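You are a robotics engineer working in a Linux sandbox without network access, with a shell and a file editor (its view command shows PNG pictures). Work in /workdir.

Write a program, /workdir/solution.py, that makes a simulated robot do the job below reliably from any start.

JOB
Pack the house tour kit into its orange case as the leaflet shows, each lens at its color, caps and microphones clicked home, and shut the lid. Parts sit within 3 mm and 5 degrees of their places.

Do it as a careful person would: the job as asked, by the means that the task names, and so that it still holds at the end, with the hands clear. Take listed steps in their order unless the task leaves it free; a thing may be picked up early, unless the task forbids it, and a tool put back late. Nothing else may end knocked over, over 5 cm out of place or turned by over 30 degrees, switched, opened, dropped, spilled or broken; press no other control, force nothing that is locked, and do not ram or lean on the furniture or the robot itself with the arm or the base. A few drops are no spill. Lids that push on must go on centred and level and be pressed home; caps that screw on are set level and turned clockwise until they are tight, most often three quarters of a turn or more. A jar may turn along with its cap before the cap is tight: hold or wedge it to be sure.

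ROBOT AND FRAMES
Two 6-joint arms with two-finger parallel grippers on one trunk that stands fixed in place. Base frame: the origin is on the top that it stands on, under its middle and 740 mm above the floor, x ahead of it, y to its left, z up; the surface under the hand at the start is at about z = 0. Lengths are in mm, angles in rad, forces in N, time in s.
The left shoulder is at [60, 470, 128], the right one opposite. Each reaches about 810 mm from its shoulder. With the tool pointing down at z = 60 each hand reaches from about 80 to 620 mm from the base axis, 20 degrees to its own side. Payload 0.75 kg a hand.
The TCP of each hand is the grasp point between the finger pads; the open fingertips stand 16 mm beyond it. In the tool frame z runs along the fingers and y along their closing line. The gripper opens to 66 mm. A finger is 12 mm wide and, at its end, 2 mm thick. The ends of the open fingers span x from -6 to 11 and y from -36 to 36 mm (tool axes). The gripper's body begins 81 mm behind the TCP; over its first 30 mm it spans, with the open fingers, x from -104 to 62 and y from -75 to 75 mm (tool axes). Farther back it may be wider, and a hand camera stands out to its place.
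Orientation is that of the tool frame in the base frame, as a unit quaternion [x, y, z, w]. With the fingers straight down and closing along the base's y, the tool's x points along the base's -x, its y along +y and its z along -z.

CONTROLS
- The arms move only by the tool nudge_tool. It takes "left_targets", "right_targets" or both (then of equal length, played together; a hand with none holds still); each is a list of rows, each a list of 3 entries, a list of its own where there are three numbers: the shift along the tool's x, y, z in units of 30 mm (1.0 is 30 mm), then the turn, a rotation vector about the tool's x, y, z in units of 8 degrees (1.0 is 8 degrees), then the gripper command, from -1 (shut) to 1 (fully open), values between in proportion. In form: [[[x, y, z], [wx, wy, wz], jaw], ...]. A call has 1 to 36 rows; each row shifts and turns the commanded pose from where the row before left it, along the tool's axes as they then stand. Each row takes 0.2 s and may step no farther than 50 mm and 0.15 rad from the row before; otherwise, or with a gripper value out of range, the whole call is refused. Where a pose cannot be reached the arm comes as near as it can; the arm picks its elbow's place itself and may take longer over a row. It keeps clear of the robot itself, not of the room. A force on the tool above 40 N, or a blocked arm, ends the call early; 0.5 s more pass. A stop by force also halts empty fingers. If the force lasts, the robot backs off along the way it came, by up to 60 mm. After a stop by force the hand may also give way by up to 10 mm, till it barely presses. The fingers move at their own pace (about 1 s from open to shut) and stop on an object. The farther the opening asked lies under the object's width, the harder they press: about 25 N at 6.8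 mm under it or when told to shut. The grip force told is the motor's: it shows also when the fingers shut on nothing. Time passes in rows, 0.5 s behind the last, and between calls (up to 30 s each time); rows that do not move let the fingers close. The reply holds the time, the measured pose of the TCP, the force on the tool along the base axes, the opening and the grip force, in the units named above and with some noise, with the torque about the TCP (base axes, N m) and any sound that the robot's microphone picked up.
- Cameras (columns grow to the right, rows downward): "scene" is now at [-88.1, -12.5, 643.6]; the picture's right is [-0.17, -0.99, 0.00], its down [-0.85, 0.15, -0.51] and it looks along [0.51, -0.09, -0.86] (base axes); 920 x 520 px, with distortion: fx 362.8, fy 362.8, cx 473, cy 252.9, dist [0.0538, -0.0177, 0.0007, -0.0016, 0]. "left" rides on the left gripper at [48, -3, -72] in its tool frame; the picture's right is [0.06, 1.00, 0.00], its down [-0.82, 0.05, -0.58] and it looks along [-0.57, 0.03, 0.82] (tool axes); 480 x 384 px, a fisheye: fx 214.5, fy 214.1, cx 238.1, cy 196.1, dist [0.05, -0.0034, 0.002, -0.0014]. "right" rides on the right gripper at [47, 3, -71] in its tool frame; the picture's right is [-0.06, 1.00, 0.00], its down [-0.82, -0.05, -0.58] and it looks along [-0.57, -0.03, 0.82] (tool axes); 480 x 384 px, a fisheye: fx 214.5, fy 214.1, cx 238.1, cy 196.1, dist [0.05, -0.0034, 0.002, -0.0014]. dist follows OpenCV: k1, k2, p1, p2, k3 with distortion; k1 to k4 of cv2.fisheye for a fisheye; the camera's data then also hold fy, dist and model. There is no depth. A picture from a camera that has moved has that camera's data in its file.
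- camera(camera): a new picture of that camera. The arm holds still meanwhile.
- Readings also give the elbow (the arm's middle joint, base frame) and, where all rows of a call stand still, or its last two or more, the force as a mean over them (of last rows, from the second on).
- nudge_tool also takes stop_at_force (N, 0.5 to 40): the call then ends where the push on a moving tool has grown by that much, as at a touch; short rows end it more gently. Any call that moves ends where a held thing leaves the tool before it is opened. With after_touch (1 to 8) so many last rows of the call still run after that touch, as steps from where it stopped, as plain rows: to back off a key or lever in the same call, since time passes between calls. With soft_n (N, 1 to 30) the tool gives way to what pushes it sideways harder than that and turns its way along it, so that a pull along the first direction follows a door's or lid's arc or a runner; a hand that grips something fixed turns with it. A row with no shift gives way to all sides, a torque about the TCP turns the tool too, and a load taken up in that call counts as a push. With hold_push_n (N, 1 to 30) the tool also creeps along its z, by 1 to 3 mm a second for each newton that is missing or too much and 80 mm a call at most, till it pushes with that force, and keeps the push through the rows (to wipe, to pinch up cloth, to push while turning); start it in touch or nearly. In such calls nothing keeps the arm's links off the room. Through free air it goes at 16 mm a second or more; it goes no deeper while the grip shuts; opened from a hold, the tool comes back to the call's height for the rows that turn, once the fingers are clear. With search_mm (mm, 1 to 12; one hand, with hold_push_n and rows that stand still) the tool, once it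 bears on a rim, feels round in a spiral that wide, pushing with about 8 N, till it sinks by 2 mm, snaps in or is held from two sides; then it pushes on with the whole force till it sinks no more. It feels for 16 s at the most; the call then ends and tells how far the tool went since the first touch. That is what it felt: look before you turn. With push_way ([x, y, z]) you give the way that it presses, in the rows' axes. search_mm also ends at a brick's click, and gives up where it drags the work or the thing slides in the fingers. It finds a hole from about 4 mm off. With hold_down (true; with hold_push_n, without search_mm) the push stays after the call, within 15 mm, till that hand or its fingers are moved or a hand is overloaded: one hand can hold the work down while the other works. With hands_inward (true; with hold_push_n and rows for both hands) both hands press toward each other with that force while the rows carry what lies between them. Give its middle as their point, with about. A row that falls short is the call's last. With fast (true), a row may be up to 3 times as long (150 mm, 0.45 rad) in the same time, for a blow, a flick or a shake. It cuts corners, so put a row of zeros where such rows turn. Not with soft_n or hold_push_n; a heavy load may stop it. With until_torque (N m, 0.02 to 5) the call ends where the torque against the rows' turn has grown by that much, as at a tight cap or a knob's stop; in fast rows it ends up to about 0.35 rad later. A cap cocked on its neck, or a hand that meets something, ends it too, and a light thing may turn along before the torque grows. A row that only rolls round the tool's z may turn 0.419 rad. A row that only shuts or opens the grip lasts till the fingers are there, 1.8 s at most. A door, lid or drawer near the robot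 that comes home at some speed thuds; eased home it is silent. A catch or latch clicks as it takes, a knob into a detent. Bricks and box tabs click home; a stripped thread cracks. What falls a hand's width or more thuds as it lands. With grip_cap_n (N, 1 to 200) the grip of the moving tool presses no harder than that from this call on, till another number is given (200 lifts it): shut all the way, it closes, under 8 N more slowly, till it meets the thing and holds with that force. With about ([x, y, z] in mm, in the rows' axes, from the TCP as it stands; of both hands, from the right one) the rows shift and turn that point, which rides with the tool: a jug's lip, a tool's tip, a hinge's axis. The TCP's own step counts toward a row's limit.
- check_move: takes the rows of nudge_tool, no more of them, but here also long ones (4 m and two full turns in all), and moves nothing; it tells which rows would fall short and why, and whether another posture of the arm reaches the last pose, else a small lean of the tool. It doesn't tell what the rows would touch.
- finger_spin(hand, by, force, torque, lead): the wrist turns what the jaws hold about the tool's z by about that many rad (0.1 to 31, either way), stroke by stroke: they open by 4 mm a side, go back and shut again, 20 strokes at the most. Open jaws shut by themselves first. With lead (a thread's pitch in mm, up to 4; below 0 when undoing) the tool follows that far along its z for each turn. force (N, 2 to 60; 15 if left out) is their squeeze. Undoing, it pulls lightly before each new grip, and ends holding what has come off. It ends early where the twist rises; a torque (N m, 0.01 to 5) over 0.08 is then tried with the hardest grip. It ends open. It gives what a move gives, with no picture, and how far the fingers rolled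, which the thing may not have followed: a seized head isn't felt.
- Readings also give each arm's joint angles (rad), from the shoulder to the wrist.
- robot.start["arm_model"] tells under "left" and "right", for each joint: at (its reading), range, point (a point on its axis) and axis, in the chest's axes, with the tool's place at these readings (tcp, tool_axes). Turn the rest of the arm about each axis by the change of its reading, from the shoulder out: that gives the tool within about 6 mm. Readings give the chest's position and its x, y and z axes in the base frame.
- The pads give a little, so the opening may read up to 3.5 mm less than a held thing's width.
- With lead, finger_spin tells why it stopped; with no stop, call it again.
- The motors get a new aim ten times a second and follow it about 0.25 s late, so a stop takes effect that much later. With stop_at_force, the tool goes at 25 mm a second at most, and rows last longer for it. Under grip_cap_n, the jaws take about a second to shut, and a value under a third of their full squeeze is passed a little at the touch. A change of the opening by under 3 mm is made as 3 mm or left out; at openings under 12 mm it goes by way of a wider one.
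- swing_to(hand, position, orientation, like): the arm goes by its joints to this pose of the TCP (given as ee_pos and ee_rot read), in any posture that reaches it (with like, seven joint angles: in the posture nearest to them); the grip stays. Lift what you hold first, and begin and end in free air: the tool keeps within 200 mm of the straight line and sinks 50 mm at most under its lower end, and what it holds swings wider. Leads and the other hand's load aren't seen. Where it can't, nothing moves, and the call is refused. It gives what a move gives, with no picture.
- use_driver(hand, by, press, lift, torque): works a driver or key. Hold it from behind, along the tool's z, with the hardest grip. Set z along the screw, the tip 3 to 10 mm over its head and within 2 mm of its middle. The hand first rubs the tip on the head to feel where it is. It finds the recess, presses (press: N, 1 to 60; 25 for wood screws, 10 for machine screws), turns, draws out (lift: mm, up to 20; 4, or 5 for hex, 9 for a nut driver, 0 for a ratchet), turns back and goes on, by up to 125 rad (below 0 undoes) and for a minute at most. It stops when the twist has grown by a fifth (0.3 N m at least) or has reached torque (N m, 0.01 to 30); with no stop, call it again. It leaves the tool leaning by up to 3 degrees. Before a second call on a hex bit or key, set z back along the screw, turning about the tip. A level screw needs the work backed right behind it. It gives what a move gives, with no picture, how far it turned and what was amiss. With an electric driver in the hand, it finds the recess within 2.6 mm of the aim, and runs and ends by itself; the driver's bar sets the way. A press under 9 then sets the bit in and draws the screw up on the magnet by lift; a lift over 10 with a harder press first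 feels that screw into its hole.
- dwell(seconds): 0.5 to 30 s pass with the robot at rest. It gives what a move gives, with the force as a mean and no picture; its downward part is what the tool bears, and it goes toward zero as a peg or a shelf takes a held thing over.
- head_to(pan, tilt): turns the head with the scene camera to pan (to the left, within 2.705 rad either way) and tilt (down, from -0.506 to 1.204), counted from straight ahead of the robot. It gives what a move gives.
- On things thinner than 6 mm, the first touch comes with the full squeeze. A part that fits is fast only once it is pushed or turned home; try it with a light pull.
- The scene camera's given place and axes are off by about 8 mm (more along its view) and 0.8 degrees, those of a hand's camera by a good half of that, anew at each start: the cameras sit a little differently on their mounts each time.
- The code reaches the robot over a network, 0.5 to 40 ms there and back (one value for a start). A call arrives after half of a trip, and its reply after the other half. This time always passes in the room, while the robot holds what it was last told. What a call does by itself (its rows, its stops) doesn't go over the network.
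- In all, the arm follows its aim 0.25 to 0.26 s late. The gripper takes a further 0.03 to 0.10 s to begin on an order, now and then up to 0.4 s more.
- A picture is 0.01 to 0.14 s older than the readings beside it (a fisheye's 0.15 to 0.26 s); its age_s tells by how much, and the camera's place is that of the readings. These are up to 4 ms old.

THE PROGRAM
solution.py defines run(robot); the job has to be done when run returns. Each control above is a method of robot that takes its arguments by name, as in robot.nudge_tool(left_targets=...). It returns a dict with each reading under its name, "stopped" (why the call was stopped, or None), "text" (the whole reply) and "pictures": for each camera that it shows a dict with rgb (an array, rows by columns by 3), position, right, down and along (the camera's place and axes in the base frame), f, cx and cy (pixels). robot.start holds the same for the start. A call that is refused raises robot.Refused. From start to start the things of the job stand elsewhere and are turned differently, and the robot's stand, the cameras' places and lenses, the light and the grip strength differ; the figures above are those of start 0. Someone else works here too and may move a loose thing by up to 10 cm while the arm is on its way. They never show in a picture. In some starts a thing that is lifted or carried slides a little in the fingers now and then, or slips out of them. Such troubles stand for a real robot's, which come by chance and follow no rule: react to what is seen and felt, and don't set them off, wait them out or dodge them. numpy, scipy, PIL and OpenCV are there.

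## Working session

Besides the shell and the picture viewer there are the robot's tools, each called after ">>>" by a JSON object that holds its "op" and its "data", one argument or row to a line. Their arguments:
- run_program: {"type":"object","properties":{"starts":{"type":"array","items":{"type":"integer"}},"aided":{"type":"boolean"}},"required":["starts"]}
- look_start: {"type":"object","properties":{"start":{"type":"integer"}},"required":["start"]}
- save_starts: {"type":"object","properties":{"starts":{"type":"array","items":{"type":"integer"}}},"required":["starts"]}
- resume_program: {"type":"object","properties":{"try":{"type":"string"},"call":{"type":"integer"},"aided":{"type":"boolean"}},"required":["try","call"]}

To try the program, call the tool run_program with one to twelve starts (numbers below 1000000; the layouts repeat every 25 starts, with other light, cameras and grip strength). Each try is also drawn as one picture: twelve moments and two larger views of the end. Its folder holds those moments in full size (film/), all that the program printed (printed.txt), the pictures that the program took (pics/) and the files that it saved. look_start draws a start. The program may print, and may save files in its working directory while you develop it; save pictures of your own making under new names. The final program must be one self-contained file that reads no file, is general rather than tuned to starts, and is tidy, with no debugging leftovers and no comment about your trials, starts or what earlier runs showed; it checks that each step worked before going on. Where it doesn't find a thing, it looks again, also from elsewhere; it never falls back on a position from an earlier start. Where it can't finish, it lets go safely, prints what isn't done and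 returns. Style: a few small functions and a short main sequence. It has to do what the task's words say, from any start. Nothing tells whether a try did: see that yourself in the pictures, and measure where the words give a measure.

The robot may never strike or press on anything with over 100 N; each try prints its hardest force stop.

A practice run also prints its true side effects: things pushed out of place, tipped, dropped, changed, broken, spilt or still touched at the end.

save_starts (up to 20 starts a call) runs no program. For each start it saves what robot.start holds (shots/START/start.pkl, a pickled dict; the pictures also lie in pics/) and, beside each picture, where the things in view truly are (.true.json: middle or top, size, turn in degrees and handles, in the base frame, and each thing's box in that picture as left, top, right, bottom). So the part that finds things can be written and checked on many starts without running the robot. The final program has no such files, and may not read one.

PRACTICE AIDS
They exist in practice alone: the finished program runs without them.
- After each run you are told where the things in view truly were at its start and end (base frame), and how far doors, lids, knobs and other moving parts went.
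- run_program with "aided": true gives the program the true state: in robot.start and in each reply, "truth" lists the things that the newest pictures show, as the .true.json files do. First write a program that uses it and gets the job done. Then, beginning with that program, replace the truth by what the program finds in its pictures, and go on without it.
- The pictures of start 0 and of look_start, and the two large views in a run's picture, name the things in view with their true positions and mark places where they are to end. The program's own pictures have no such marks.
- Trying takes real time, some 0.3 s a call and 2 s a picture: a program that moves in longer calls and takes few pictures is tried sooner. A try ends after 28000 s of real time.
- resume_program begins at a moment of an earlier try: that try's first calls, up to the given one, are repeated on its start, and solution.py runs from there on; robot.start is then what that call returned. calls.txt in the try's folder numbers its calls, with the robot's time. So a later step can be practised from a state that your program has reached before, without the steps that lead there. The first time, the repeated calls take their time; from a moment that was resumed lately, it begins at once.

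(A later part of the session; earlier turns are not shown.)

```bash
cd /workdir && cat src/45_finding.py src/50_arm.py src/55_room.py
```

```text
# ---------------------------------------------------------------- finding things by colour and shape

# Greenness, warmth and lightness of each colour: logarithms of ratios, the last two against the table.
TINTS = {"dark": (0, -0.03, -0.7), "grey": (0, 0, -0.1), "white": (0.01, 0.09, 0.4), "yellow": (0.46, 1.37, 0),
         "teal": (0.32, -0.62, -0.25), "blue": (0.05, -1.3, -0.1), "green": (0.78, -0.07, -0.15),
         "red": (-0.55, 1.6, -0.4), "cyan": (0.2, -0.8, 0.6), "orange": (-0.08, 1.3, 0),
         "glass": (-0.03, -0.75, -1.2), "navy": (-0.06, -0.7, -0.4)}
TO_TINTS = np.float32([(-0.5, 1, -0.5), (1, 0, -1), (1 / 3, 1 / 3, 1 / 3)]).T       # from log red, green, blue
Match = collections.namedtuple("Match", "quality pose")


def weighed(tints):
    """Tints scaled so that equal differences tell about equally much."""
    scaled = np.asarray(tints, np.float32) * np.float32((1, 0.5, 0.13))
    return scaled / np.sqrt(np.maximum(length(scaled[..., :2]) / 0.22, 1))[..., None]


def correlate(image, template):
    return cv2.matchTemplate(image.astype(np.float32), template.astype(np.float32), cv2.TM_CCORR)


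class Colours:
    """How each pixel of a picture differs from the green table round it; known bodies are left out."""

    def __init__(self, picture, known=(), margin=3):
        self.picture = picture
        tints = np.log(picture.smooth + 8) @ TO_TINTS
        soft = cv2.GaussianBlur(tints, (0, 0), 1.5)
        table = (abs(soft[..., 0] - 0.2) < 0.1) & (abs(soft[..., 1]) < 0.35) & (picture.blind == 0)
        share = (table + np.float32(1e-4))[..., None]
        usual = (tints * share ** 2).sum((0, 1)) / (share ** 2).sum()
        local = cv2.blur(np.where(table[..., None], tints, usual) * share, (61, 61)) / cv2.blur(share, (61, 61))[..., None]
        self.table = (usual[0], 0, 0)
        self.excess = weighed(tints - usual * (0, 1, 0) - local * (0, 0, 1))
        self.excess -= weighed(local * (1, 1, 0) - usual * (0, 1, 0))
        self.open = (picture.covered(known, margin) == 0).astype(np.float32)
        self.table_pixels = np.uint8(table)

    def within_table(self):
        """Leave out all that lies beyond the table's edges."""
        outlines = cv2.findContours(cv2.erode(self.table_pixels, np.ones((7, 7))), cv2.RETR_EXTERNAL, cv2.CHAIN_APPROX_SIMPLE)[0]
        large = [outline for outline in outlines if cv2.contourArea(outline) > 2000]
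        inside = np.zeros_like(self.open)
        self.open *= cv2.fillConvexPoly(inside, cv2.convexHull(np.vstack(large)), 1) if large else inside
        return self

    def sample(self, points):
        """The excess over the table at a grid of points, and whether the picture is open there."""
        pixels = self.picture.project(points).astype(np.float32)
        return cv2.remap(self.excess, pixels, None, cv2.INTER_LINEAR), cv2.remap(self.open, pixels, None, cv2.INTER_LINEAR)

    def bare(self, points):
        """How much a grid of points looks like the bare table, and how much like something else."""
        excess, open_ = self.sample(points)
        other = (length(excess) / 0.09 - 0.6).clip(0, 1)
        return (1 - other) * open_, other * open_

    def screen(self, shape, poses, cell, border):
        """A grid of points, cell apart and square to the sight, over the shape at all of the poses."""
        corners = apply(poses, shape.corners).reshape(-1, 3) - self.picture.eye
        sight = corners.mean(0)
        aside = unit(np.cross(sight, (1e-6, 0, 1)))
        axes = np.array([unit(np.cross(sight, aside)), aside]) * cell
        spread = abs(corners / (corners @ unit(sight)).clip(1)[:, None] @ axes.T).max(0) * length(sight) / cell ** 2
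        half = (spread + 1).astype(int).clip(0, 120) + border
        return self.picture.eye + sight + (np.moveaxis(np.indices(2 * half + 1), 0, -1) - half) @ axes

    def paint(self, shape, pose, screen):
        """The excess that the shape at a pose would give on a screen, and where it covers that."""
        eye = self.picture.eye
        local = apply(inverse(pose), np.vstack([screen.reshape(-1, 3), eye]))
        met = shape.first_met(local[:-1], local[-1]).reshape(screen.shape[:2])
        palette = np.exp(np.array([*(TINTS[prism.colour] for prism in shape.prisms), self.table]) @ inverse(TO_TINTS))
        pixel = length(screen.mean((0, 1)) - eye) / self.picture.focus[0] / length(screen[0, 1] - screen[0, 0])
        blurred = cv2.GaussianBlur(palette[met], (0, 0), np.hypot(1.1 * pixel, 0.4))
        return weighed(np.log(blurred) @ TO_TINTS) - weighed(self.table), np.uint8(met >= 0)

    def match(self, shape, poses, reach, cell):
        """For each of the poses, the best match of the shape within reach (mm) of it, sideways.

        The quality is 1 where all of the shape shows in its colours with the table all round it.
        """
        rim, extra = 1 + int(np.cbrt((shape.high - shape.low).prod()) / 5 / cell), int(reach / cell)
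        screen = self.screen(shape, poses, cell, rim + extra)
        excess, open_ = self.sample(screen)
        excess *= open_[..., None]
        sights = screen - self.picture.eye
        sight, (rows, columns) = sights.mean((0, 1)), np.array(open_.shape) - 2 * extra
        matches = []
        for pose in poses:
            template, covered = self.paint(shape, pose, screen[extra:, extra:][:rows, :columns])
            window = cv2.dilate(covered, cv2.getStructuringElement(cv2.MORPH_ELLIPSE, (2 * rim + 1,) * 2))
            quality = 2 * correlate(excess, template) / (
                correlate(dot(excess, excess), window) + correlate(0.25 + 0.75 * open_, dot(template, template)) + 1e-6)
            row, column = np.unravel_index(quality.argmax(), quality.shape)
            toward = sights[row + rows // 2, column + columns // 2]
            matches.append(Match(quality.max(), shift(*(toward * sight[Z] / min(toward[Z], -1) - sight)[:2]) @ pose))
        return sorted(matches, key=lambda match: -match.quality)

    def refine(self, shape, pose, reach, cell, turning=7.5):
        """The best match near a pose, within reach (mm) and turning (degrees) of it."""
        for step, near in ((turning / 1.5, reach), (turning / 4, 3 * cell)):
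            pivot = shift(*apply(pose, shape.corners).mean(0))
            poses = pivot @ turn(Z, np.array([-1, 0, 1] if turning else [0]) * step * DEG) @ inverse(pivot) @ pose
            quality, pose = self.match(shape, poses, near, cell)[0]
        return Match(quality, pose)

    def blobs(self):
        """Spots on the table where something shows that is not known."""
        xs, ys = np.arange(-160, 760, 4), np.arange(-660, 661, 4)
        points = grid(xs, ys, [12]).reshape(len(xs), len(ys), 3)
        table, other = self.bare(points)
        something = cv2.GaussianBlur(other, (0, 0), 2.0)
        something *= cv2.blur(table, (41, 41)) > cv2.blur(other, (41, 41))
        something *= length(points - self.picture.eye) < 2.2 * self.picture.eye[Z]
        spots = []
        while something.max() > 0.4 and len(spots) < 50:
            row, column = np.unravel_index(something.argmax(), something.shape)
            spots.append(points[row, column])
            cv2.circle(something, (int(column), int(row)), 9, 0, -1)
        return spots


def best_of(matches):
    return max(matches, key=lambda match: match.quality)


def poses_at(kind, rest, spot):
    """The poses, 15 degrees apart, that a part can have at a spot when it lies in this rest."""
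    spins = len(kind.spins) if abs(rest[Z, Z]) > 0.9 else 1
    return shift(*spot[:2]) @ turn(Z, np.arange(0, 360 / spins, 15) * DEG) @ rest


def find_case(picture):
    """The open case's pose according to a picture of the whole table, and how well it is borne out."""
    colours = Colours(picture, FIXED)
    pose = best_of(colours.match(OPEN_CASE, shift(*spot) @ turn(Z, np.arange(0, 360, 15) * DEG), 120, 12)[0]
                   for spot in grid((200, 400), (-220, 0, 220))).pose
    quality, pose = colours.refine(OPEN_CASE, pose, 40, 4, turning=15)
    steps = np.arange(-12, 13, 2)
    pose = search_edges(picture, FOAM_TOP, pose, pose, grid(steps, steps, [0], [0], [0], np.arange(-5, 6) * DEG))
    lid = Body("lid", LID, lid_pose(pose, LID_OPEN))
    return Match(quality, fit_edges(picture, FOAM_TOP, pose, pose, (10, 10, 0, 0, 0, 0.05), [lid], None, (3, 2, 2))[0])


def find_leaflet(picture, known):
    """The pose of the leaflet, which stands across the table."""
    colours = Colours(picture, known, 8)
    pose = best_of(colours.match(LEAFLET_FOOT, shift(*spot) @ turn(Z, np.arange(-102, -77, 4) * DEG), 64, 6)[0]
                   for spot in grid((350, 450, 550), np.arange(-400, 401, 100))).pose
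    pose = colours.refine(LEAFLET_FOOT, pose, 30, 3, turning=3).pose
    return fit_edges(picture, LEAFLET, pose, pose, (10, 10, 0, 0, 0, 0.03), known, reaches=(6, 4, 3, 2))[0]


def fit_on_table(picture, part, pose, blockers):
    """Fit the pose of a part that lies on the table to a picture's edges."""
    pivot, turning = shift(*apply(pose, part.kind.centre[None])[0]), not part.kind.stands_round(pose)
    return fit_edges(picture, part.shape, pose, pivot, (3, 3, 0.3, 0.003, 0.003, 0.05 * turning), blockers)


def find_parts(picture, known, kinds, sought):
    """The parts of these kinds that lie on the table in a picture; those of the sought kind may lie on any side."""
    colours, candidates = Colours(picture, known, 5).within_table(), []
    for spot in colours.blobs():
        matches = []
        for kind in kinds:
            for i in range(len(kind.rests)) if kind is sought else [kind.usual]:
                quality, pose = colours.match(kind.shape, poses_at(kind, kind.rests[i], spot), 30, 2.5)[0]
                matches.append((quality, pose, kind, 1.0 if i == kind.usual else 0.94))
        for quality, pose, kind, trust in sorted(matches, key=lambda match: -match[0] * match[3])[:3]:
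            if quality > 0.5:
                part = Part(kind, *colours.refine(kind.shape, pose, 9, 1.5, 7.5 * (not kind.stands_round(pose))))
                part.quality = trust * (0.6 * part.quality + 0.4 * fit_on_table(picture, part, part.pose, known)[1])
                candidates.append(part)
    found = []
    for part in sorted(candidates, key=lambda part: -part.quality - 0.002 * part.kind.size.max()):
        if part.quality > 0.6 and not any(part.overlaps(other, picture.eye) for other in found):
            found.append(part)
    return found


def find_facing(colours, part):
    """The best match among a part's pose and that turned by one, two or three right angles."""
    middle = shift(*apply(part.pose, part.kind.middle[None])[0])
    poses = middle @ turn(Z, np.arange(4) * 90 * DEG) @ inverse(middle) @ part.pose
    if part.kind.stands_round(part.pose):
        return colours.refine(part.shape, part.pose, 8, 0.8, 0)
    return best_of(colours.refine(part.shape, pose, 20, 0.8) for pose in poses)
# ---------------------------------------------------------------- the arms

JOINT_LOW = np.array([-0.85, -1.7, 0.12, -2.9, 0.35, -2.95])
JOINT_HIGH = np.array([1.33, 1.17, 3.02, 2.9, 2.12, 2.95])
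PARKED = np.array([-0.1, -0.45, 1.75, 0.0, 1.8, 0.0])
FRICTION_LAG = np.array([3, 14, 5, 3, 2, 3]) * 1e-3
USUAL_SAG = np.array([0, -8, -14, 0, 2, 0]) * 1e-3
DOWN = turn(Y, 180 * DEG)               # fingers down, the hand's camera toward -x
OPEN = 66.0
FINGER_EDGES = np.array([[(8.6, 0.5, 16.6), (-1.2, -0.1, 15.1)],        # y counts from the pad
                         [(-1.2, -0.1, 15.1), (-25.3, 6.73, -50.0)],
                         [(8.6, 0.5, 16.6), (18.03, 22.06, -32.0)]])
FINGER_HULL = np.array([(8.6, 0.5, 16.6), (-1.2, -0.1, 15.1), (-40, 11, -90), (-30, 80, -80),
                        (22, 31, -52), (22, 70, -60)])


def arm_frames(sign, joints):
    """Frames at the shoulder, the elbow and the TCP; sign is 1 for the right arm, else -1."""
    waist, shoulder, elbow, roll, pitch, spin = np.moveaxis(joints, -1, 0)
    upper = shift(60, -470 * sign, 127.8) @ turn(Z, sign * waist) @ turn(Y, shoulder)
    fore = upper @ shift(59.6, 0, 300) @ turn(Y, elbow)
    wrist = fore @ shift(z=300) @ turn(Z, sign * roll) @ turn(Y, pitch) @ turn(Z, sign * spin)
    return upper, fore, wrist @ shift(z=199.7)


def arm_joints(sign, tool):
    """The joint angles that put the TCP at a pose (or a stack of poses); NaN out of reach."""
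    x, y, z = np.moveaxis(origin(tool) - 199.7 * tool[..., :3, Z] - (60, -470 * sign, 127.8), -1, 0)
    upper, kink, radius = np.hypot(59.6, 300), np.arctan2(59.6, 300), np.hypot(x, y)
    cosine = (radius ** 2 + z ** 2 - upper ** 2 - 300 ** 2) / (2 * upper * 300)
    bend = np.arccos(np.where(abs(cosine) <= 1, cosine, np.nan))
    shoulder = np.arctan2(radius, z) - np.arctan2(300 * np.sin(bend), upper + 300 * np.cos(bend)) - kink
    waist, elbow = np.arctan2(y, x), bend + kink
    hand = turn(Y, -shoulder - elbow) @ turn(Z, -waist) @ tool
    return np.stack([sign * waist, shoulder, elbow, sign * np.arctan2(hand[..., Y, Z], hand[..., X, Z]),
                     np.arccos(hand[..., Z, Z].clip(-1, 1)),
                     sign * np.arctan2(hand[..., Z, Y], -hand[..., Z, X])], -1)


def effort(joints, others):
    """Roughly how far (mm) the hand travels between postures."""
    return length((others - joints) * (400, 400, 300, 250, 250, 200))


def finger_points(points, opening):
    """Points given for one finger, from its pad, on both fingers in the tool frame."""
    one = points + (0, opening / 2, 0)
    return np.stack([one, one * (1, -1, 1)])


class Arm:
    """One arm, moved by its joints. Its joint angles are the readings plus calibrated offsets."""

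    def __init__(self, robot, side):
        self.robot, self.side, self.sign = robot, side, 1 if side == "right" else -1
        self.offsets = np.zeros(6)
        self.mount = (shift(47, 2.8 * self.sign, -71.3) @ turn(Z, 3.45 * DEG * self.sign)
                      @ turn(Y, -35 * DEG) @ turn(Z, 90 * DEG))
        self.read(robot.start)
        self.aim = self.readings.copy()                     # where the motors are told to go
        self.sag = USUAL_SAG.copy()                         # aim minus reading, apart from friction
        self.unloaded = self.force                          # the force that is read in free air
        self.jaw = OPEN
        self.shunned = []                                   # postures in which something went wrong
        self.clicks = 0                                     # how many were heard while it moved
        self.held = None                                    # the part in the hand
        self.held_width = OPEN                              # the opening when it was gripped
        self.hold = None                                    # its pose in the tool frame

    def read(self, reply):
        """Take in a reply; the TCP's reading is the finer one and trims those of the joints."""
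        angles, place = np.delete(reply[self.side + "_joint angles"], 2), reply[self.side + "_ee_pos"]
< truncated lines 261-279 >
...s, np.nan)

    def rows_to(self, aim, pace):
        """Rows for nudge_tool that take the aim straight through joint space, pace mm at a time."""
        for count in itertools.count(1):
            tools = arm_frames(self.sign, np.linspace(self.aim, aim, count + 1))[2]
            steps = untwist(inverse(tools[:-1]) @ tools[1:])
            if length(steps[:, :3]).max() <= pace and length(steps[:, 3:]).max() < 0.145:
                break
        self.aim = aim
        jaw = 2 * self.jaw / OPEN - 1
        return [[(step[:3] / 30).tolist(), (step[3:] / (8 * DEG)).tolist(), jaw] for step in steps]

    def send(self, rows):
        for first in range(0, len(rows), 36):
            reply = self.robot.nudge_tool(**{self.side + "_targets": rows[first:first + 36]})
            self.read(reply)
            self.clicks += "snap" in reply["text"] or "click" in reply["text"]
            if 'heard' in reply['text']: say('HEARD', extra(reply['text']))  #DBG
            if reply["stopped"]:
                self.aim = self.readings.copy()
                raise Setback(f"the {self.side} arm was stopped: {reply['stopped']}")
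            if "out of reach" in reply["text"]:
                self.aim = self.readings + self.sag
                say('REACH', extra(reply['text']), self.readings * 57.3)  #DBG
                raise Setback(f"the {self.side} arm fell short")

    def follow(self, path, pace=45.0, rest=2):
        """Go through the joint angles of the path, aiming ahead by what friction and weight hold back."""
        last, aims = self.readings, [self.aim]
        for goal in np.asarray(path) - self.offsets:
            lead = self.sag + np.sign(goal - last) * (abs(goal - last) > 0.003) * FRICTION_LAG
            aims += [last + lead] * bool((abs(last + lead - aims[-1]) > 0.008).any()) + [goal + lead]
            last = goal
        way = effort(aims[-2], aims[-1])
        easing = [aims[-1] + (aims[-2] - aims[-1]) * left / way for left in (10, 4, 1.4) if left < 0.8 * way]
        aims = aims[1:-1] + easing + aims[-1:] * (1 + rest)
        self.send([row for aim in aims for row in self.rows_to(aim, pace)])
        self.sag += 0.5 * (last - self.readings).clip(-0.015, 0.015)
        self.unloaded = self.force

    def reset_aim(self):
        """Tell the motors outright to go to the aim, so that it is known exactly again."""
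        tool = arm_frames(self.sign, self.aim)[2]
        self.read(self.robot.swing_to(hand=self.side, position=origin(tool).tolist(),
                                      orientation=Rotation.from_matrix(tool[:3, :3]).as_quat().tolist(),
                                      like=np.insert(self.aim, 2, 0).tolist()))

    def slide(self, goal):
        """Take the TCP straight to a pose near by."""
        six = untwist(inverse(self.tool) @ goal)
        count = 1 + int(length(six[:3]) / 20 + length(six[3:]) / 0.1)
        path = arm_joints(self.sign, self.tool @ twist(np.linspace(six / count, six, count)))
        if np.isnan(path).any() or abs(np.diff(np.vstack([self.joints, path]), axis=0)).max() > 1:
            raise Setback(f"the {self.side} arm cannot go straight on")
        self.follow(path, 20.0, rest=1)

    def rise(self, height):
        """Lift the hand straight up; where it cannot reach, the shoulder does the rest."""
        count, path = 1 + int(height / 15), [self.joints]
        for joints in self.joints_for(shift(z=np.linspace(height / count, height, count)) @ self.tool):
            reached = abs(joints - path[-1]).max() < 0.5
            path.append(joints if reached else path[-1] - (0, height / count / 500, 0, 0, 0, 0))
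        self.follow(path[1:], 20.0, rest=1)

    def home_in(self, goal, point, within):
        """Come down on a pose in short strokes, until a point of the tool frame is within mm of its place."""
        stroke = arm_joints(self.sign, np.array([shift(z=15) @ goal, goal]))
        if np.isnan(stroke).any():
            raise Setback(f"the {self.side} arm cannot reach")
        for _ in range(7):
            self.follow(stroke, 12.0, rest=0)
            miss = (apply(self.tool, point[None]) - apply(goal, point[None]))[0]
            say('   home', miss)  #DBG
            if length(miss[:2]) < within and abs(miss[Z]) < 3:
                break
            within *= 1.1
        if length(miss) > 8:
            raise Setback(f"the {self.side} arm does not get to its goal")

    def sink(self, height, force, step=2.5):
        """Lower the TCP step by step to a height; stop where it bears with the force, or at a click."""
        start, lead, ordered, clicks = self.tool, self.aim - self.joints, 0.0, self.clicks
        while self.tool[Z, 3] > height + 0.8:
            ordered += np.clip(self.tool[Z, 3] - height, 1.2, step)
            joints = arm_joints(self.sign, shift(z=-ordered) @ start)
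            if np.isnan(joints).any():
                raise Setback(f"the {self.side} arm cannot reach")
            self.send(self.rows_to(joints + lead, 10))
            say('   sink', round(ordered, 1), origin(self.tool) - origin(start), round(self.force - self.unloaded, 1), extra(self.robot.last['text']))  #DBG
            held_back = ordered - start[Z, 3] + self.tool[Z, 3]
            if self.force - self.unloaded > force or held_back > 8 + force or self.clicks > clicks:
                break

    def grip(self, opening):
        """Move the fingers; gives the opening at which they come to rest."""
        self.jaw = float(np.clip(opening, 0, OPEN))
        for _ in range(4):
            before = self.opening
            self.send(self.rows_to(self.aim, 1))
            if abs(self.opening - self.jaw) < 1.5 or abs(self.opening - before) < 0.4:
                break
        return self.opening

    def look(self):
        """A picture of the hand's camera, blind where the fingers are."""
        shot = self.robot.camera(camera=self.side)["pictures"][self.side]
        picture = Picture(shot, self.tool @ self.mount)
        picture.fingers = np.zeros_like(picture.blind)
        for hull in finger_points(FINGER_HULL, self.opening):
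            lines = np.linspace(hull[:, None], hull[None], 12).reshape(-1, 3)
            pixels = picture.project(apply(self.tool, lines)).astype(np.int32)
            cv2.fillConvexPoly(picture.fingers, cv2.convexHull(pixels), 1)
        picture.fingers[340:] = 1
        picture.blind |= cv2.dilate(picture.fingers, np.ones((7, 7), np.uint8))
        return picture
# ---------------------------------------------------------------- keeping clear

def finger_balls():
    balls = []
    for back in (1, 4, 8, 13, 19, 26, 35, 46, 60, 75):
        radius = 1.2 + 0.2 * back
        for x in np.linspace(-2.2 - 0.37 * back + radius, 9.6 + 0.2 * back - radius, 3 if back < 15 else 2):
            balls.append((x, 1.2 + 0.27 * back, 16.5 - back, radius))
    return np.array(balls)


# Balls (x, y, z, radius) round the robot's links, each in its link's frame.
FINGER = finger_balls()
UPPER_ARM, FOREARM = grid([0], [0], (190, 245, 300), [50]), grid([0], [0], np.arange(0, 251, 50), [45])
HAND = np.vstack([balls_in((-33, -79, -113), (33, 79, -79), 17), balls_in((-108, -23, -127), (-20, 23, -79), 23),
                  [(47, 0, -82, 22), (0, 0, -130, 48), (0, 0, -165, 48), (0, 0, -200, 48)]])
LEAST_GAPS = np.r_[np.full(len(UPPER_ARM) + len(FOREARM), 12),
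                   (0.08 * length(np.vstack([HAND, FINGER, FINGER])[:, :3] - PINCH)).clip(1, 8), 24]


def hand_balls(tool, opening):
    """The frames and the balls of the hand and of its two fingers."""
    return [(tool, HAND), (tool @ shift(y=opening / 2), FINGER), (tool @ shift(y=-opening / 2), FINGER * (1, -1, 1, 1))]


def held_balls(arm):
    """Balls along the edges of the part in an arm's hand, in the tool frame."""
    points = np.vstack([solid.edges[::5, :3] for solid in arm.held.shape.solids])
    return np.c_[apply(arm.hold, points), np.ones(len(points))]


class Obstacles:
    """The solids of some bodies as rounded boxes, and the table at its height."""

    def __init__(self, bodies, table=0.0):
        self.table = table
        solids = [(body.pose @ solid.middle, solid) for body in bodies for solid in body.shape.solids]
        self.frames = inverse(np.array([middle for middle, _ in solids]))
        self.radii = np.array([solid.radius for _, solid in solids])
        self.halves = np.array([solid.half for _, solid in solids]) - np.outer(self.radii, (1, 1, 0))

    def distances(self, points, chosen=slice(None)):
        beyond = np.maximum(abs(apply(self.frames[chosen], points)) - self.halves[chosen, None], 0)
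        sideways = np.maximum(np.hypot(beyond[..., X], beyond[..., Y]) - self.radii[chosen, None], 0)
        return np.hypot(sideways, beyond[..., Z])

    def gaps(self, frames, balls):
        """How far each ball stays clear (up to 50 mm) with its frame at each of the poses."""
        middle = balls[:, :3].mean(0, keepdims=True)
        extent = (length(balls[:, :3] - middle) + balls[:, 3]).max()
        centres = apply(frames, balls[:, :3])
        nearest = centres[..., Z] - self.table
        for solid, near in enumerate(self.distances(apply(frames, middle)[:, 0]) < extent + 50):
            if near.any():
                distances = self.distances(centres[near].reshape(-1, 3), [solid])
                nearest[near] = np.minimum(nearest[near], distances.reshape(-1, len(balls)))
        return np.minimum(nearest - balls[:, 3], 50)

    def arm_gaps(self, arm, joints, opening, laden=False):
        """How far each ball of an arm, and of its load if laden, stays clear in each of the postures."""
        upper, fore, tool = arm_frames(arm.sign, joints)
        groups = [(upper, UPPER_ARM), (fore, FOREARM), *hand_balls(tool, opening)] + ([(tool, held_balls(arm))] if laden else [])
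        return np.column_stack([*(self.gaps(*group) for group in groups), 3 * guard_gaps(arm, joints, opening)])

    def room(self, arm, tools, opening):
        """For each pose of the tool, how many times over the arm keeps its least gaps; 0 out of reach."""
        joints = arm.joints_for(tools)
        reached = ~np.isnan(joints).any(1)
        room = np.zeros(len(tools))
        if reached.any():
            gaps = self.arm_gaps(arm, joints[reached], np.broadcast_to(opening, len(tools))[reached])
            room[reached] = (gaps / LEAST_GAPS).min(1).clip(0, 3)
        return room


MAST = Body("mast", Shape(Prism(circle(92), 0, 47, None), Prism(circle(66), 47, 92, None),
                          Prism(circle(40), 0, 500, None, frame=shift(z=60) @ turn(Y, -17 * DEG))), np.eye(4))
ARM_FOOT = Shape(Prism(circle(206), 0, 18, None), Prism(circle(140), 0, 150, None),
                 Prism(rectangle(130, 100, -130), 0, 70, None))
FIXED = [MAST, *(Body("arm's foot", ARM_FOOT, shift(60, y)) for y in (-470, 470))]
PARKED_ARM = Shape(Prism(rectangle(520, 170, 100), 230, 560, None))
# The zones round the robot's own body that its controller keeps the hand out of, going by the readings.
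BODY_GUARD = Obstacles([Body("guard", Shape(
    *(Prism(circle(224, 64, y), -50, 86, None) for y in (-470, 470)),
    *(Prism(circle(138, 60, y), -50, 105, None) for y in (-470, 470)), Prism(circle(112), -50, 52, None),
    Prism(circle(78, -2), 0, 500, None, frame=shift(z=60) @ turn(Y, -17 * DEG))), np.eye(4))], -np.inf)
UPPER_ARM_GUARD = Obstacles([Body("guard", Shape(Prism(rectangle(74, 102, -3), -20, 330, None)), np.eye(4))], -np.inf)


def guard_gaps(arm, joints, opening):
    """How far the hand stays clear of the controller's zones in each of the postures."""
    upper, _, tool = arm_frames(arm.sign, joints - arm.offsets)
    return np.min([zones.gaps(*group).min(1) for zones, hand in ((BODY_GUARD, tool), (UPPER_ARM_GUARD, inverse(upper) @ tool))
                   for group in hand_balls(hand, opening)], 0)


def waypoints(arm, joints):
    """Postures above this one, and drawn back from it, that a way round things may lead through."""
    tool = arm_frames(arm.sign, joints)[2]
    lifted = arm.joints_for(shift(z=np.array([20, 45, 80, 130, 190])) @ tool)
    drawn_back = [np.r_[joints[0], posture, joints[5]] for posture in
                  ((0.2, 1.45, 0, 1.4), (0.0, 1.3, 0, 1.75), (-0.2, 1.9, 0, 1.4), PARKED[1:5])]
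    halfway = [(joints + posture) / 2 for posture in drawn_back]
    raised = joints - grid((0, 0.3), (0.2, 0.45, 0.75), [0], [0], [0], [0])
    raised = raised[(raised - arm.offsets > JOINT_LOW).all(1)]
    return [joints, *lifted[~np.isnan(lifted).any(1)], *raised, *halfway, *drawn_back]


def find_way(arm, goal, obstacles, margin):
    """Joint angles that lead to the goal margin clear of the obstacles, less near the two ends."""
    start, laden = arm.joints, arm.held is not None
    at_ends = obstacles.arm_gaps(arm, np.array([start, goal]), arm.opening, laden)
    checked = {}

    def is_clear(one, other):
        key = one.tobytes() + other.tobytes()
        if key not in checked:
            postures = np.linspace(one, other, 2 + int(effort(one, other) / 14))
            tips = origin(arm_frames(arm.sign, np.vstack([postures, start, goal]))[2])
            away = length(tips[:-2, None] - tips[-2:])[..., None]
            needed = (0.7 * at_ends - 1 + 0.12 * away).min(1).clip(None, margin)
            checked[key] = (obstacles.arm_gaps(arm, postures, arm.opening, laden) >= needed).all()
        return checked[key]

    def step_out(joints):
        steps = shift(*grid((-35, 0, 35), (-35, 0, 35), (35, 0)).T) @ arm_frames(arm.sign, joints)[2]
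        postures = np.vstack([arm.joints_for(steps), joints + 0.15 * (PARKED - joints) * (0, 1, 1, 1, 1, 0)])
        postures = postures[~np.isnan(postures).any(1)]
        crowding = np.exp(-obstacles.arm_gaps(arm, postures, arm.opening, laden) / 12).sum(1)
        return next((posture for posture in postures[crowding.argsort()] if is_clear(joints, posture)), joints)

    outward, inward = [start], [goal]
    for _ in range(6):
        first, last = outward[-1], inward[0]
        pairs = itertools.product(waypoints(arm, first), waypoints(arm, last))
        for one, other in sorted(pairs, key=lambda p: effort(first, p[0]) + effort(*p) + effort(p[1], last)):
            if is_clear(first, one) and is_clear(other, last) and is_clear(one, other):
                way = [*outward, one, other, *inward]
                return [posture for posture, after in zip(way[1:], way[2:]) if (posture != after).any()] + [goal]
        outward, inward = [*outward, step_out(first)], [step_out(last), *inward]
    raise Setback(f"no free way for the {arm.side} arm")


def leaning_hands(leans, step=30):
    """Orientations of the tool: every spin about its own axis, at these leans (degrees) to every side."""
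    lean, side, spin = grid(leans, range(0, 360, step), range(0, 360, step)).T * DEG
    distinct = (lean > 0) | (side == 0)
    return (turn(Z, side) @ turn(Y, lean) @ turn(Z, spin) @ DOWN)[distinct]


def lean_of(tool):
    return np.arccos(-tool[..., Z, Z].clip(-1, 1))
```

```bash
cd /workdir && cat src/60_calibration.py src/70_bench.py src/75_planning.py
```

```text
# ---------------------------------------------------------------- calibration

ANY_WAY = (20, 20, 15, 0.08, 0.08, 0.08)


def finger_outline(opening):
    edges = np.vstack([edge_samples(*ends, np.zeros(3), np.zeros(3), spacing=1.5) for ends in FINGER_EDGES])
    points = finger_points(edges[:, :3], opening).reshape(-1, 3)
    return points, np.vstack([edges[:, 3:6], edges[:, 3:6] * (1, -1, 1)])


class FingerView:
    """A hand camera's picture as evidence of where the camera sits on the hand."""

    def __init__(self, picture, opening):
        self.picture = picture
        self.points, self.along = finger_outline(opening)

    def seen_from(self, mount):
        """The fingers' edge points and directions, placed as the picture would see them."""
        placed = self.picture.pose @ inverse(mount)
        return apply(placed, self.points), rotate(placed, self.along)

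    def match(self, mount, reach):
        self.found, self.normal, self.strength = self.picture.nearest_edges(*self.seen_from(mount), reach)
        return self

    def gaps(self, mount):
        pixels = self.picture.project(self.seen_from(mount)[0])
        return dot(pixels - self.found, self.normal) * np.minimum(self.strength / 8, 1)


def fit_mount(views, mount):
    """The camera's pose on the hand that puts the fingers where the views show them."""
    shifts = grid(np.arange(-10, 11), np.arange(-10, 11), np.arange(-18, 19, 2))
    mounts = mount @ shift(*shifts.T)
    contrast = sum(view.picture.contrast(*(each[:, ::5] for each in view.seen_from(mounts)), masked=False)
                   for view in views)
    six = np.r_[shifts[contrast.argmax()], 0, 0, 0]
    for reach in (4, 3, 2, 2):
        for view in views:
            view.match(mount @ twist(six), reach)
        six = solve(lambda six: np.concatenate([view.gaps(mount @ twist(six)) for view in views]),
                    (5, 5, 8, 0.006, 0.006, 0.006), six, 0.5)
    return mount @ twist(six)


def see_foam(picture, case_pose, blockers):
    """The case's pose according to a picture of its foam, and how well the picture bears it out."""
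    pivot, steps = case_pose @ shift(z=FOAM), np.arange(-30, 31, 4)
    twists = grid(steps, steps, (-20, -10, 0, 10, 20), [0], [0], np.arange(-7.5, 8, 2.5) * DEG)
    guess = search_edges(picture, FOAM_TOP, case_pose, pivot, twists, blockers)
    return fit_edges(picture, FOAM_TOP, case_pose, pivot, ANY_WAY, blockers, guess, (6, 5, 4, 3, 3, 2, 2))


def adjust(arms, case, sightings):
    """Fit the joints' offsets, the cameras' mounts and the case's pose to the sightings.

    A sighting is an arm, its readings, the case's pose in the camera's frame and a FingerView.
    """
    def unpack(values):
        mounts = [arm.mount @ twist(six) for arm, six in zip(arms, values[12:24].reshape(2, 6))]
        return values[:12].reshape(2, 6), mounts, case.pose @ shift(*values[24:26]) @ turn(Z, values[26])

    def misfit(values):
        offsets, mounts, case_pose = unpack(values)
        gaps = []
        for arm, readings, seen, fingers in sightings:
            i = arms.index(arm)
            camera = arm_frames(arm.sign, readings + offsets[i])[2] @ mounts[i]
            gaps += [untwist(inverse(case_pose) @ camera @ seen) / (0.4, 0.4, 0.6, 0.003, 0.003, 0.002),
                     fingers.gaps(mounts[i]) / 1.5]
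        return np.concatenate(gaps)

    spread = np.r_[[0.015, 0.015, 0.015, 0.05, 0.05, 0.05] * 2, [1, 1, 1, 0.006, 0.006, 0.006] * 2, 20, 20, 0.05]
    values = np.r_[arms[0].offsets, arms[1].offsets, np.zeros(15)]
    for outlier in (np.inf, 3.0):
        values = solve(misfit, spread, values, outlier, 3)
    worst = abs(misfit(values)).max()
    offsets, mounts, case.pose = unpack(values)
    for arm, own_offsets, mount in zip(arms, offsets, mounts):
        arm.offsets, arm.mount = own_offsets, mount
    return worst
# ---------------------------------------------------------------- the bench: what is where

TABLE = grid(np.arange(-60, 631, 30), np.arange(-540, 541, 30), [12])
WALL_BEHIND_LEAFLET = 200.0


class Bench:
    """The robot, and all that is known of the things round it."""

    def __init__(self, robot):
        self.robot = robot
        self.arms = [Arm(robot, "left"), Arm(robot, "right")]
        self.case, self.leaflet, self.wall = Body("case", CASE), Body("leaflet", LEAFLET), Body("wall", WALL)
        self.lid_angle = LID_OPEN
        self.loose, self.filled = [], []        # the parts on the table, and the places that hold theirs
        self.scene_camera = None                # its pose, once that is corrected
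        self.doubt = np.ones(len(TABLE))        # how likely a part was overlooked at each spot

    @property
    def lid(self):
        return Body("lid", LID, lid_pose(self.case.pose, self.lid_angle))

    @property
    def clicks(self):
        return sum(arm.clicks for arm in self.arms)

    @property
    def empty(self):
        return [place for place in PLACES if place not in self.filled]

    @property
    def packed(self):
        return [Body(place.kind.name, place.kind.shape, self.case.pose @ seat_of(place)) for place in self.filled]

    def imagined(self, case_pose, lid_angle):
        """The bench as it would be with the case, or its lid, elsewhere."""
        other = copy.copy(self)
        other.case, other.lid_angle = Body("case", CASE, case_pose), lid_angle
        return other

    def bodies(self, without=()):
        things = [*FIXED, self.case, self.lid, self.leaflet, self.wall, *self.packed, *self.loose]
        return [thing for thing in things if thing not in without]

    def obstacles(self, arm, without=()):
        other = Body("other arm", PARKED_ARM, shift(60, 470 * arm.sign))
        return Obstacles([*self.bodies(without), other])

    def park(self, arm):
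        if effort(arm.joints, PARKED) > 90:
            arm.follow(find_way(arm, PARKED, self.obstacles(arm), 35))

    def travel(self, arm, goal, margin=25):
        """Take a hand to a posture, with the other arm out of the way."""
        if np.isnan(goal).any():
            raise Setback(f"the {arm.side} arm cannot reach")
        self.park(self.arms[arm is self.arms[0]])
        arm.follow(find_way(arm, goal, self.obstacles(arm), margin))

    def overview(self):
        """A picture of the whole table, with both arms out of the way."""
        for arm in self.arms:
            self.park(arm)
        return Picture(self.robot.camera(camera="scene")["pictures"]["scene"], self.scene_camera)

    def viewpoints(self, arm, point, distances, leans, margin, cost):
        """Costs and postures, cheapest first, in which the hand's camera has a free view of a point."""
        tools = shift(*point) @ leaning_hands(leans)[:, None] @ shift(-25, 0, -np.array(distances, float))
        tools = tools.reshape(-1, 4, 4)
        joints = arm.joints_for(tools)
        costs = cost(tools, joints)
        obstacles = self.obstacles(arm)
        screens = [*FIXED, self.lid, self.leaflet] + [self.case] * int(point[Z] < FOAM - 5)
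        for i in np.argsort(costs)[:np.isfinite(costs).sum()]:
            eye = origin(tools[i] @ arm.mount)
            if (not any(body.hides(np.array([point]), eye, 9)[0] for body in screens)
                    and obstacles.arm_gaps(arm, joints[[i]], OPEN).min() >= margin):
                yield costs[i], joints[i]

    def take_stock(self, picture, sought=None):
        """Bring the loose parts up to date with a picture; gives which spots of the table it shows."""
        colours = Colours(picture, self.bodies(self.loose))
        around = grid((-3, 0, 3), (-3, 0, 3), [0])[None]
        self.loose = [part for part in self.loose if colours.bare(part.centre + around)[0].mean() < 0.7]
        for part in self.loose:
            if not part.checked and length(part.centre - picture.eye) < 320:
                quality, pose = colours.refine(part.shape, part.pose, 20, 1.5, 0)
                part.pose = pose if quality > 0.8 else part.pose
        kinds = list(dict.fromkeys(place.kind for place in self.empty))
        found = find_parts(picture, self.bodies(), kinds, sought)
        say('stock', len(self.loose), [(p.name, round(float(p.quality), 2), true_err(p)) for p in found])  #DBG
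        self.loose += [part for part in found if not any(part.overlaps(other, picture.eye) for other in self.loose)]
        return colours.sample(TABLE[None])[1][0] > 0.5


# ---------------------------------------------------------------- getting to know the bench

def see_leaflet(bench, picture):
    bench.leaflet.pose = find_leaflet(picture, [*FIXED, bench.case, bench.lid])
    bench.wall.pose = shift(bench.leaflet.pose[X, 3] + WALL_BEHIND_LEAFLET) @ turn(Z, -90 * DEG)
    say('leaflet', origin(bench.leaflet.pose))  #DBG


def see_fixtures(bench):
    """Park the arms, and find the case, the leaflet and the wall; gives the picture that shows them."""
    for arm in bench.arms:
        arm.follow([arm.joints - (0, 0.35, 0, 0, 0, 0), PARKED], rest=0)
        arm.reset_aim()
    for pan, tilt in ((0.0, 1.05), (0.15, 0.95), (-0.15, 0.95)):
        bench.robot.head_to(pan=pan, tilt=tilt)
        picture = bench.overview()
        quality, bench.case.pose = find_case(picture)
        say('case', quality, origin(bench.case.pose))  #DBG
        if quality > 0.5:
            see_leaflet(bench, picture)
            return picture
    raise Setback("the open case is nowhere to be seen")


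def foam_view(bench, arm, visited, sure):
    """A posture with a view of the foam, unlike those visited; a cautious one unless the arm is sure."""
    def cost(tools, joints):
        if not visited:
            return lean_of(tools) * 300 + effort(arm.joints, joints) / 5
        novelty = np.min([length((joints - old) * (6, 4, 4, 2, 2, 1)) for old in visited], 0)
        return effort(arm.joints, joints) / 400 - novelty

    for x in np.roll((0, -50, 50), -len(visited)):
        spot = origin(bench.case.pose @ shift(x, -10, FOAM))
        for _, joints in bench.viewpoints(arm, spot, (90, 140, 190) if sure else (170, 210), (0, 15, 30, 45),
                                          30 if sure else 45, cost):
            return joints
    raise Setback(f"the {arm.side} hand has no view of the case")


def calibrate(bench):
    """Look at the foam from several sides with each hand, and calibrate the arms by it."""
    sightings = []
    for arm in bench.arms:
        visited, good = [], 0
        while good < 6 and len(visited) < 10:
            visited.append(foam_view(bench, arm, visited, good > 1))
            bench.travel(arm, visited[-1], 30 if good > 1 else 45)
            picture = arm.look()
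            if not good:
                arm.mount = fit_mount([FingerView(picture, arm.opening)], arm.mount)
                picture = arm.look()
            pose, share = see_foam(picture, bench.case.pose, [bench.lid])
            if share > 0.7:
                good += 1
                sightings.append((arm, arm.readings, inverse(picture.pose) @ pose,
                                  FingerView(picture, arm.opening).match(arm.mount, 3)))
                worst = adjust(bench.arms, bench.case, sightings)
                say(arm.side, round(share, 2), round(worst, 1), np.round(arm.offsets / DEG, 2))  #DBG
                if worst > 15:
                    raise Setback("the views of the case disagree")
        if good < 4:
            raise Setback(f"the {arm.side} hand's camera does not show the case")


def get_ready(bench):
    """Find everything on the table, and calibrate the arms and the scene camera."""
    picture = see_fixtures(bench)
    seen = bench.case.pose
    calibrate(bench)
    seen, _ = fit_edges(picture, FOAM_TOP, bench.case.pose, picture.pose, (8, 8, 10, 0.014, 0.014, 0.014),
                        [bench.lid], seen, (3, 2, 2))
    bench.scene_camera = picture.pose = bench.case.pose @ inverse(seen) @ picture.pose
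    see_leaflet(bench, picture)
    bench.doubt = 1 - 0.9 * bench.take_stock(picture)


def survey(bench, sought):
    """Look over the whole table again, for things that have moved."""
    picture = bench.overview()
    quality, pose = find_case(picture)
    if quality > 0.5 and corner_shift(CASE, pose, bench.case.pose) > 12:
        bench.case.pose = pose
    bench.doubt = np.maximum(bench.doubt, 0.3 - 0.2 * bench.take_stock(picture, sought))


def look_at(bench, spot, facing):
    """A picture of a spot of the table from close by, onto faces with this normal; None if there is no view."""
    choices = []
    for arm in bench.arms:
        def cost(tools, joints):
            aslant = np.maximum(0.45 - abs(unit(origin(tools @ arm.mount) - spot) @ facing), 0)
            return (effort(arm.joints, joints) / 4 + 150 * lean_of(tools) + 2 * length(origin(tools) - spot)
                    + 1500 * aslant + 20 * np.maximum(85 - tools[:, Z, 3], 0))

        views = bench.viewpoints(arm, spot, (85, 125, 180, 250), (0, 20, 40, 60), 22, cost)
        choices += [(*view, arm) for view in itertools.islice(views, 1)]
    if choices:
        _, joints, arm = min(choices, key=lambda choice: choice[0])
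        bench.travel(arm, joints)
        return arm.look()


def inspect(bench, sighting, sought):
    """Look at a part that was sighted: at what it really is, where it lies and which way it faces."""
    spot, facing = sighting.centre, np.eye(3)[Z] if sighting.kind.round else sighting.pose[:3, Y]
    picture = look_at(bench, spot, facing)
    sighting.checked = True
    if picture:
        bench.loose.remove(sighting)
        bench.take_stock(picture, sought)
        for part in bench.loose:
            if length(part.centre - spot) < 35:
                part.quality, part.pose = find_facing(Colours(picture, bench.bodies([part])), part)
                part.checked = part.kind.round or abs(part.pose[:3, Y] @ facing) > 0.7
                say('inspected', part.name, round(part.quality, 2), true_err(part))  #DBG


def search(bench, sought):
    """Look at the spot, or the sighting, where a part of a kind is most likely to have been overlooked."""
    doubt = bench.doubt * (Obstacles(bench.bodies()).distances(TABLE).min(0) > 10)
    doubt = (length(TABLE[:, None] - TABLE) < 70) @ doubt * (doubt > 0)
    unchecked = [part for part in bench.loose if not part.checked]
    if unchecked and doubt.max() < 2.5:
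        return inspect(bench, min(unchecked, key=lambda part: part.quality), sought)
    spot = TABLE[doubt.argmax()]
    bench.doubt[length(TABLE - spot) < 35] = 0
    picture = look_at(bench, spot, np.eye(3)[Z])
    say('search', spot, doubt.max(), bool(picture))  #DBG
    if picture:
        bench.doubt[bench.take_stock(picture, sought) & (length(TABLE - spot) < 150)] = 0


def find(bench, kind):
    """A loose part of a kind, seen from close by; looks again, and from elsewhere, until one is found."""
    surveyed = False
    for _ in range(50):
        sightings = [part for part in bench.loose if part.kind is kind]
        if sightings:
            part = max(sightings, key=lambda part: (part.checked, part.quality))
            if part.checked:
                return part
            inspect(bench, part, kind)
        elif surveyed:
            search(bench, kind)
        else:
            survey(bench, kind)
            surveyed = True
    raise Failure(f"no {kind.name} is to be found")
# ---------------------------------------------------------------- choosing grips

HOVER = 40.0                            # height above a grip from which the hand looks and comes down
SPREAD = 12.0                           # how much wider than a part the fingers open
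# The grip is the tool's pose in the part's frame. The target is the part's pose on the table or,
# if the move packs it, in its seat.
Move = collections.namedtuple("Move", "arm part width opening grip hover target packs")


def tool_costs(bench, arm, tools, openings, heights, without=()):
    """What it costs to have the tool at each pose, and at the heights above it; inf where it cannot be."""
    obstacles, room = bench.obstacles(arm, without), np.full(len(tools), 3.0)
    for height in heights:
        free = room > 0.25
        room[free] = np.minimum(room[free], obstacles.room(arm, shift(z=height) @ tools[free],
                                                           np.broadcast_to(openings, len(tools))[free]))
    joints = arm.joints_for(tools) - arm.offsets
    cramped = np.maximum(1 - np.minimum(joints - JOINT_LOW, JOINT_HIGH - joints) / 0.2, 0).sum(1)
    costs = lean_of(tools) ** 2 * 3 + 3 / room.clip(0.25) + 8 * (1 - room).clip(0) + 2 * cramped + abs(joints[:, 5]) / 10
    costs += sum(3 * (effort(joints + arm.offsets, posture) < 90) for posture in arm.shunned)
    return np.where(room > 0.25, costs, np.inf)


def grip_costs(bench, part, poses, heights):
    """For the part at each pose: what each arm's each grip costs, and with which spin.

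    Both results are arrays of poses by arms by grips.
    """
    kind = part.kind
    tools = poses[:, None, None] @ kind.spins[:, None] @ kind.grips
    fitting = (abs(tools[..., Z, Y]) < 0.2) & (lean_of(tools) < 62 * DEG) & (kind.awkwardness < 5)
    openings = np.broadcast_to(np.minimum(kind.widths + SPREAD, OPEN), fitting.shape)
    itself = Obstacles([Body(kind.name, kind.shape, np.eye(4))], -np.inf)
    for height in (0, 9, 18):
        hand = hand_balls(((inverse(poses) @ shift(z=height))[:, None, None] @ tools)[fitting], openings[fitting])
        fitting[fitting] = np.min([itself.gaps(*group).min(1) for group in hand], 0) > 2
    costs = np.full((2,) + fitting.shape, np.inf)
    for arm, cost in zip(bench.arms, costs):
        cost[fitting] = tool_costs(bench, arm, tools[fitting], openings[fitting], heights, [part])
    return costs.min(2).swapaxes(0, 1), costs.argmin(2).swapaxes(0, 1)


def free_spots(bench, part, count):
    """Free spots on the table where a part can be put down: so many for each arm, and for both."""
    spots = grid(np.arange(50, 500, 20), np.arange(-460, 461, 20), [10])
    obstacles = Obstacles(bench.bodies([part]))
    gaps = np.minimum(obstacles.distances(spots).min(0), obstacles.distances(spots + (0, 0, 130)).min(0) - 50)
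    unseen = (length(spots[:, None] - TABLE[bench.doubt > 0.5]) < 50).any(1)
    crowding = np.maximum(part.kind.size.max() / 2 + 60 - gaps, 0) * 6 + 300 * unseen
    left, right = (length(spots - (60, y, 10)) for y in (470, -470))
    askew = np.maximum(0.45 * (470 - abs(spots[:, Y])) + 60 - spots[:, X], 0) * 3
    chosen = []
    for wish in (abs(left - 340) + abs(spots[:, Y] - 300), abs(right - 340) + abs(spots[:, Y] + 300),
                 3 * np.maximum(left, right)):
        costs = crowding + askew + wish + 1000 * (gaps < part.kind.size.max() / 2 + 15)
        for _ in range(count):
            chosen.append(spots[costs.argmin()])
            costs[length(spots - chosen[-1]) < 70] = np.inf
    return np.array(chosen)[:, :2]


def table_stops(bench, part, count):
    """Poses in which a part can be put down, and how unsteady it would be in each."""
    kind = part.kind
    rests = np.vstack([turn(Z, np.arange(0, 1 if kind.stands_round(rest) else 360, 45) * DEG) @ rest
                       for rest in kind.rests])
    stops = (shift(*free_spots(bench, part, count).T)[:, None] @ rests).reshape(-1, 4, 4)
    rolls = kind.round & (abs(stops[:, Z, Z]) < 0.9)
    return stops, (apply(stops, kind.middle[None])[:, 0, Z] / kind.size.min()) ** 2 / 2 + 6 * rolls


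def picking_costs(bench, part):
    return grip_costs(bench, part, part.pose[None], (0, HOVER))


def placing_costs(bench, part, place):
    seat = bench.case.pose @ seat_of(place, 4)
    return grip_costs(bench, part, seat[None], (0, place.depth, place.depth + 26))


def fetching_move(bench, part):
    """A move that only gets a part out of a tight spot; the fingers meet it askew and turn it as they shut."""
    kind, middle = part.kind, apply(part.pose, part.kind.middle[None])[0]
    pinch = shift(*middle[:2], max(2 * middle[Z] - 12, 6))
    tools = pinch @ leaning_hands((0, 10, 20, 30, 40, 45, 50, 55, 60), 15) @ inverse(AT_PINCH)
    across = abs(rotate(inverse(part.pose), tools[:, :3, Y])) * (kind.size < 60)
    if kind.round:
        across[:, X] = length(across[:, :2])
    skews, widths = np.arccos(across.max(1).clip(0.6, 1)), kind.size[across.argmax(1)]
    openings = np.minimum(widths / np.cos(skews) + 16 * np.tan(skews) + SPREAD, OPEN)
    upright = np.flatnonzero((skews < 46 * DEG) & (abs(tools[:, Z, Y]) < 0.5))
    costs = np.array([tool_costs(bench, arm, tools[upright], openings[upright], (0, 13, 26)) for arm in bench.arms])
    costs += (8 * skews + 12 * abs(tools[:, Z, Y]) + widths / 20)[upright]
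    which, best = np.unravel_index(costs.argmin(), costs.shape)
    arm, best = bench.arms[which], upright[best]
    grip = inverse(part.pose) @ tools[best]
    stops = shift(*free_spots(bench, part, 2).T)[:, None] @ turn(Z, np.arange(0, 360, 30) * DEG)
    stops = stops.reshape(-1, 4, 4) @ shift(*-middle[:2]) @ part.pose
    onward = tool_costs(bench, arm, stops @ grip, openings[best], (0, HOVER), [part])
    if np.isinf(costs.min() + onward.min()):
        raise Setback(f"no hand can get at the {part.name}")
    return Move(arm, part, widths[best], openings[best], grip, 26.0, stops[onward.argmin()], False)


def next_move(bench, part, place):
    """The first move of the cheapest way to pack a part, by way of the table where that is needed."""
    kind = part.kind
    (here, here_spins), (onward, spins) = picking_costs(bench, part), placing_costs(bench, part, place)
    if np.isinf(onward.min()):
        raise Setback(f"no hand can reach the place of the {part.name}")
    if np.isinf(here.min()):
        return fetching_move(bench, part)
    poses, total = seat_of(place)[None], here + 2 * onward + kind.awkwardness
    for count, bearable in ((1, 14), (4, 40)):
        if total.min() < bearable:
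            break
        stops, unsteadiness = table_stops(bench, part, count)
        at_stops, stop_spins = grip_costs(bench, part, stops, (0, HOVER))
        at_stops += 2 + unsteadiness[:, None, None]
        cheapest = 2 * onward[0]
        for _ in range(3):
            from_stops = at_stops + (at_stops + cheapest + kind.awkwardness).min((1, 2), keepdims=True)
            cheapest = np.minimum(cheapest, from_stops.min(0))
        total = np.vstack([total, here + from_stops + kind.awkwardness])
        poses, spins = np.vstack([poses, stops]), np.vstack([spins, stop_spins])
    if np.isinf(total.min()):
        return fetching_move(bench, part)
    target, arm, grip = np.unravel_index(total.argmin(), total.shape)
    spin, width = kind.spins[here_spins[0, arm, grip]], kind.widths[grip]
    pose = poses[target] @ kind.spins[spins[target, arm, grip]] @ inverse(spin)
    return Move(bench.arms[arm], part, width, width + SPREAD, spin @ kind.grips[grip], HOVER, pose, target == 0)
```

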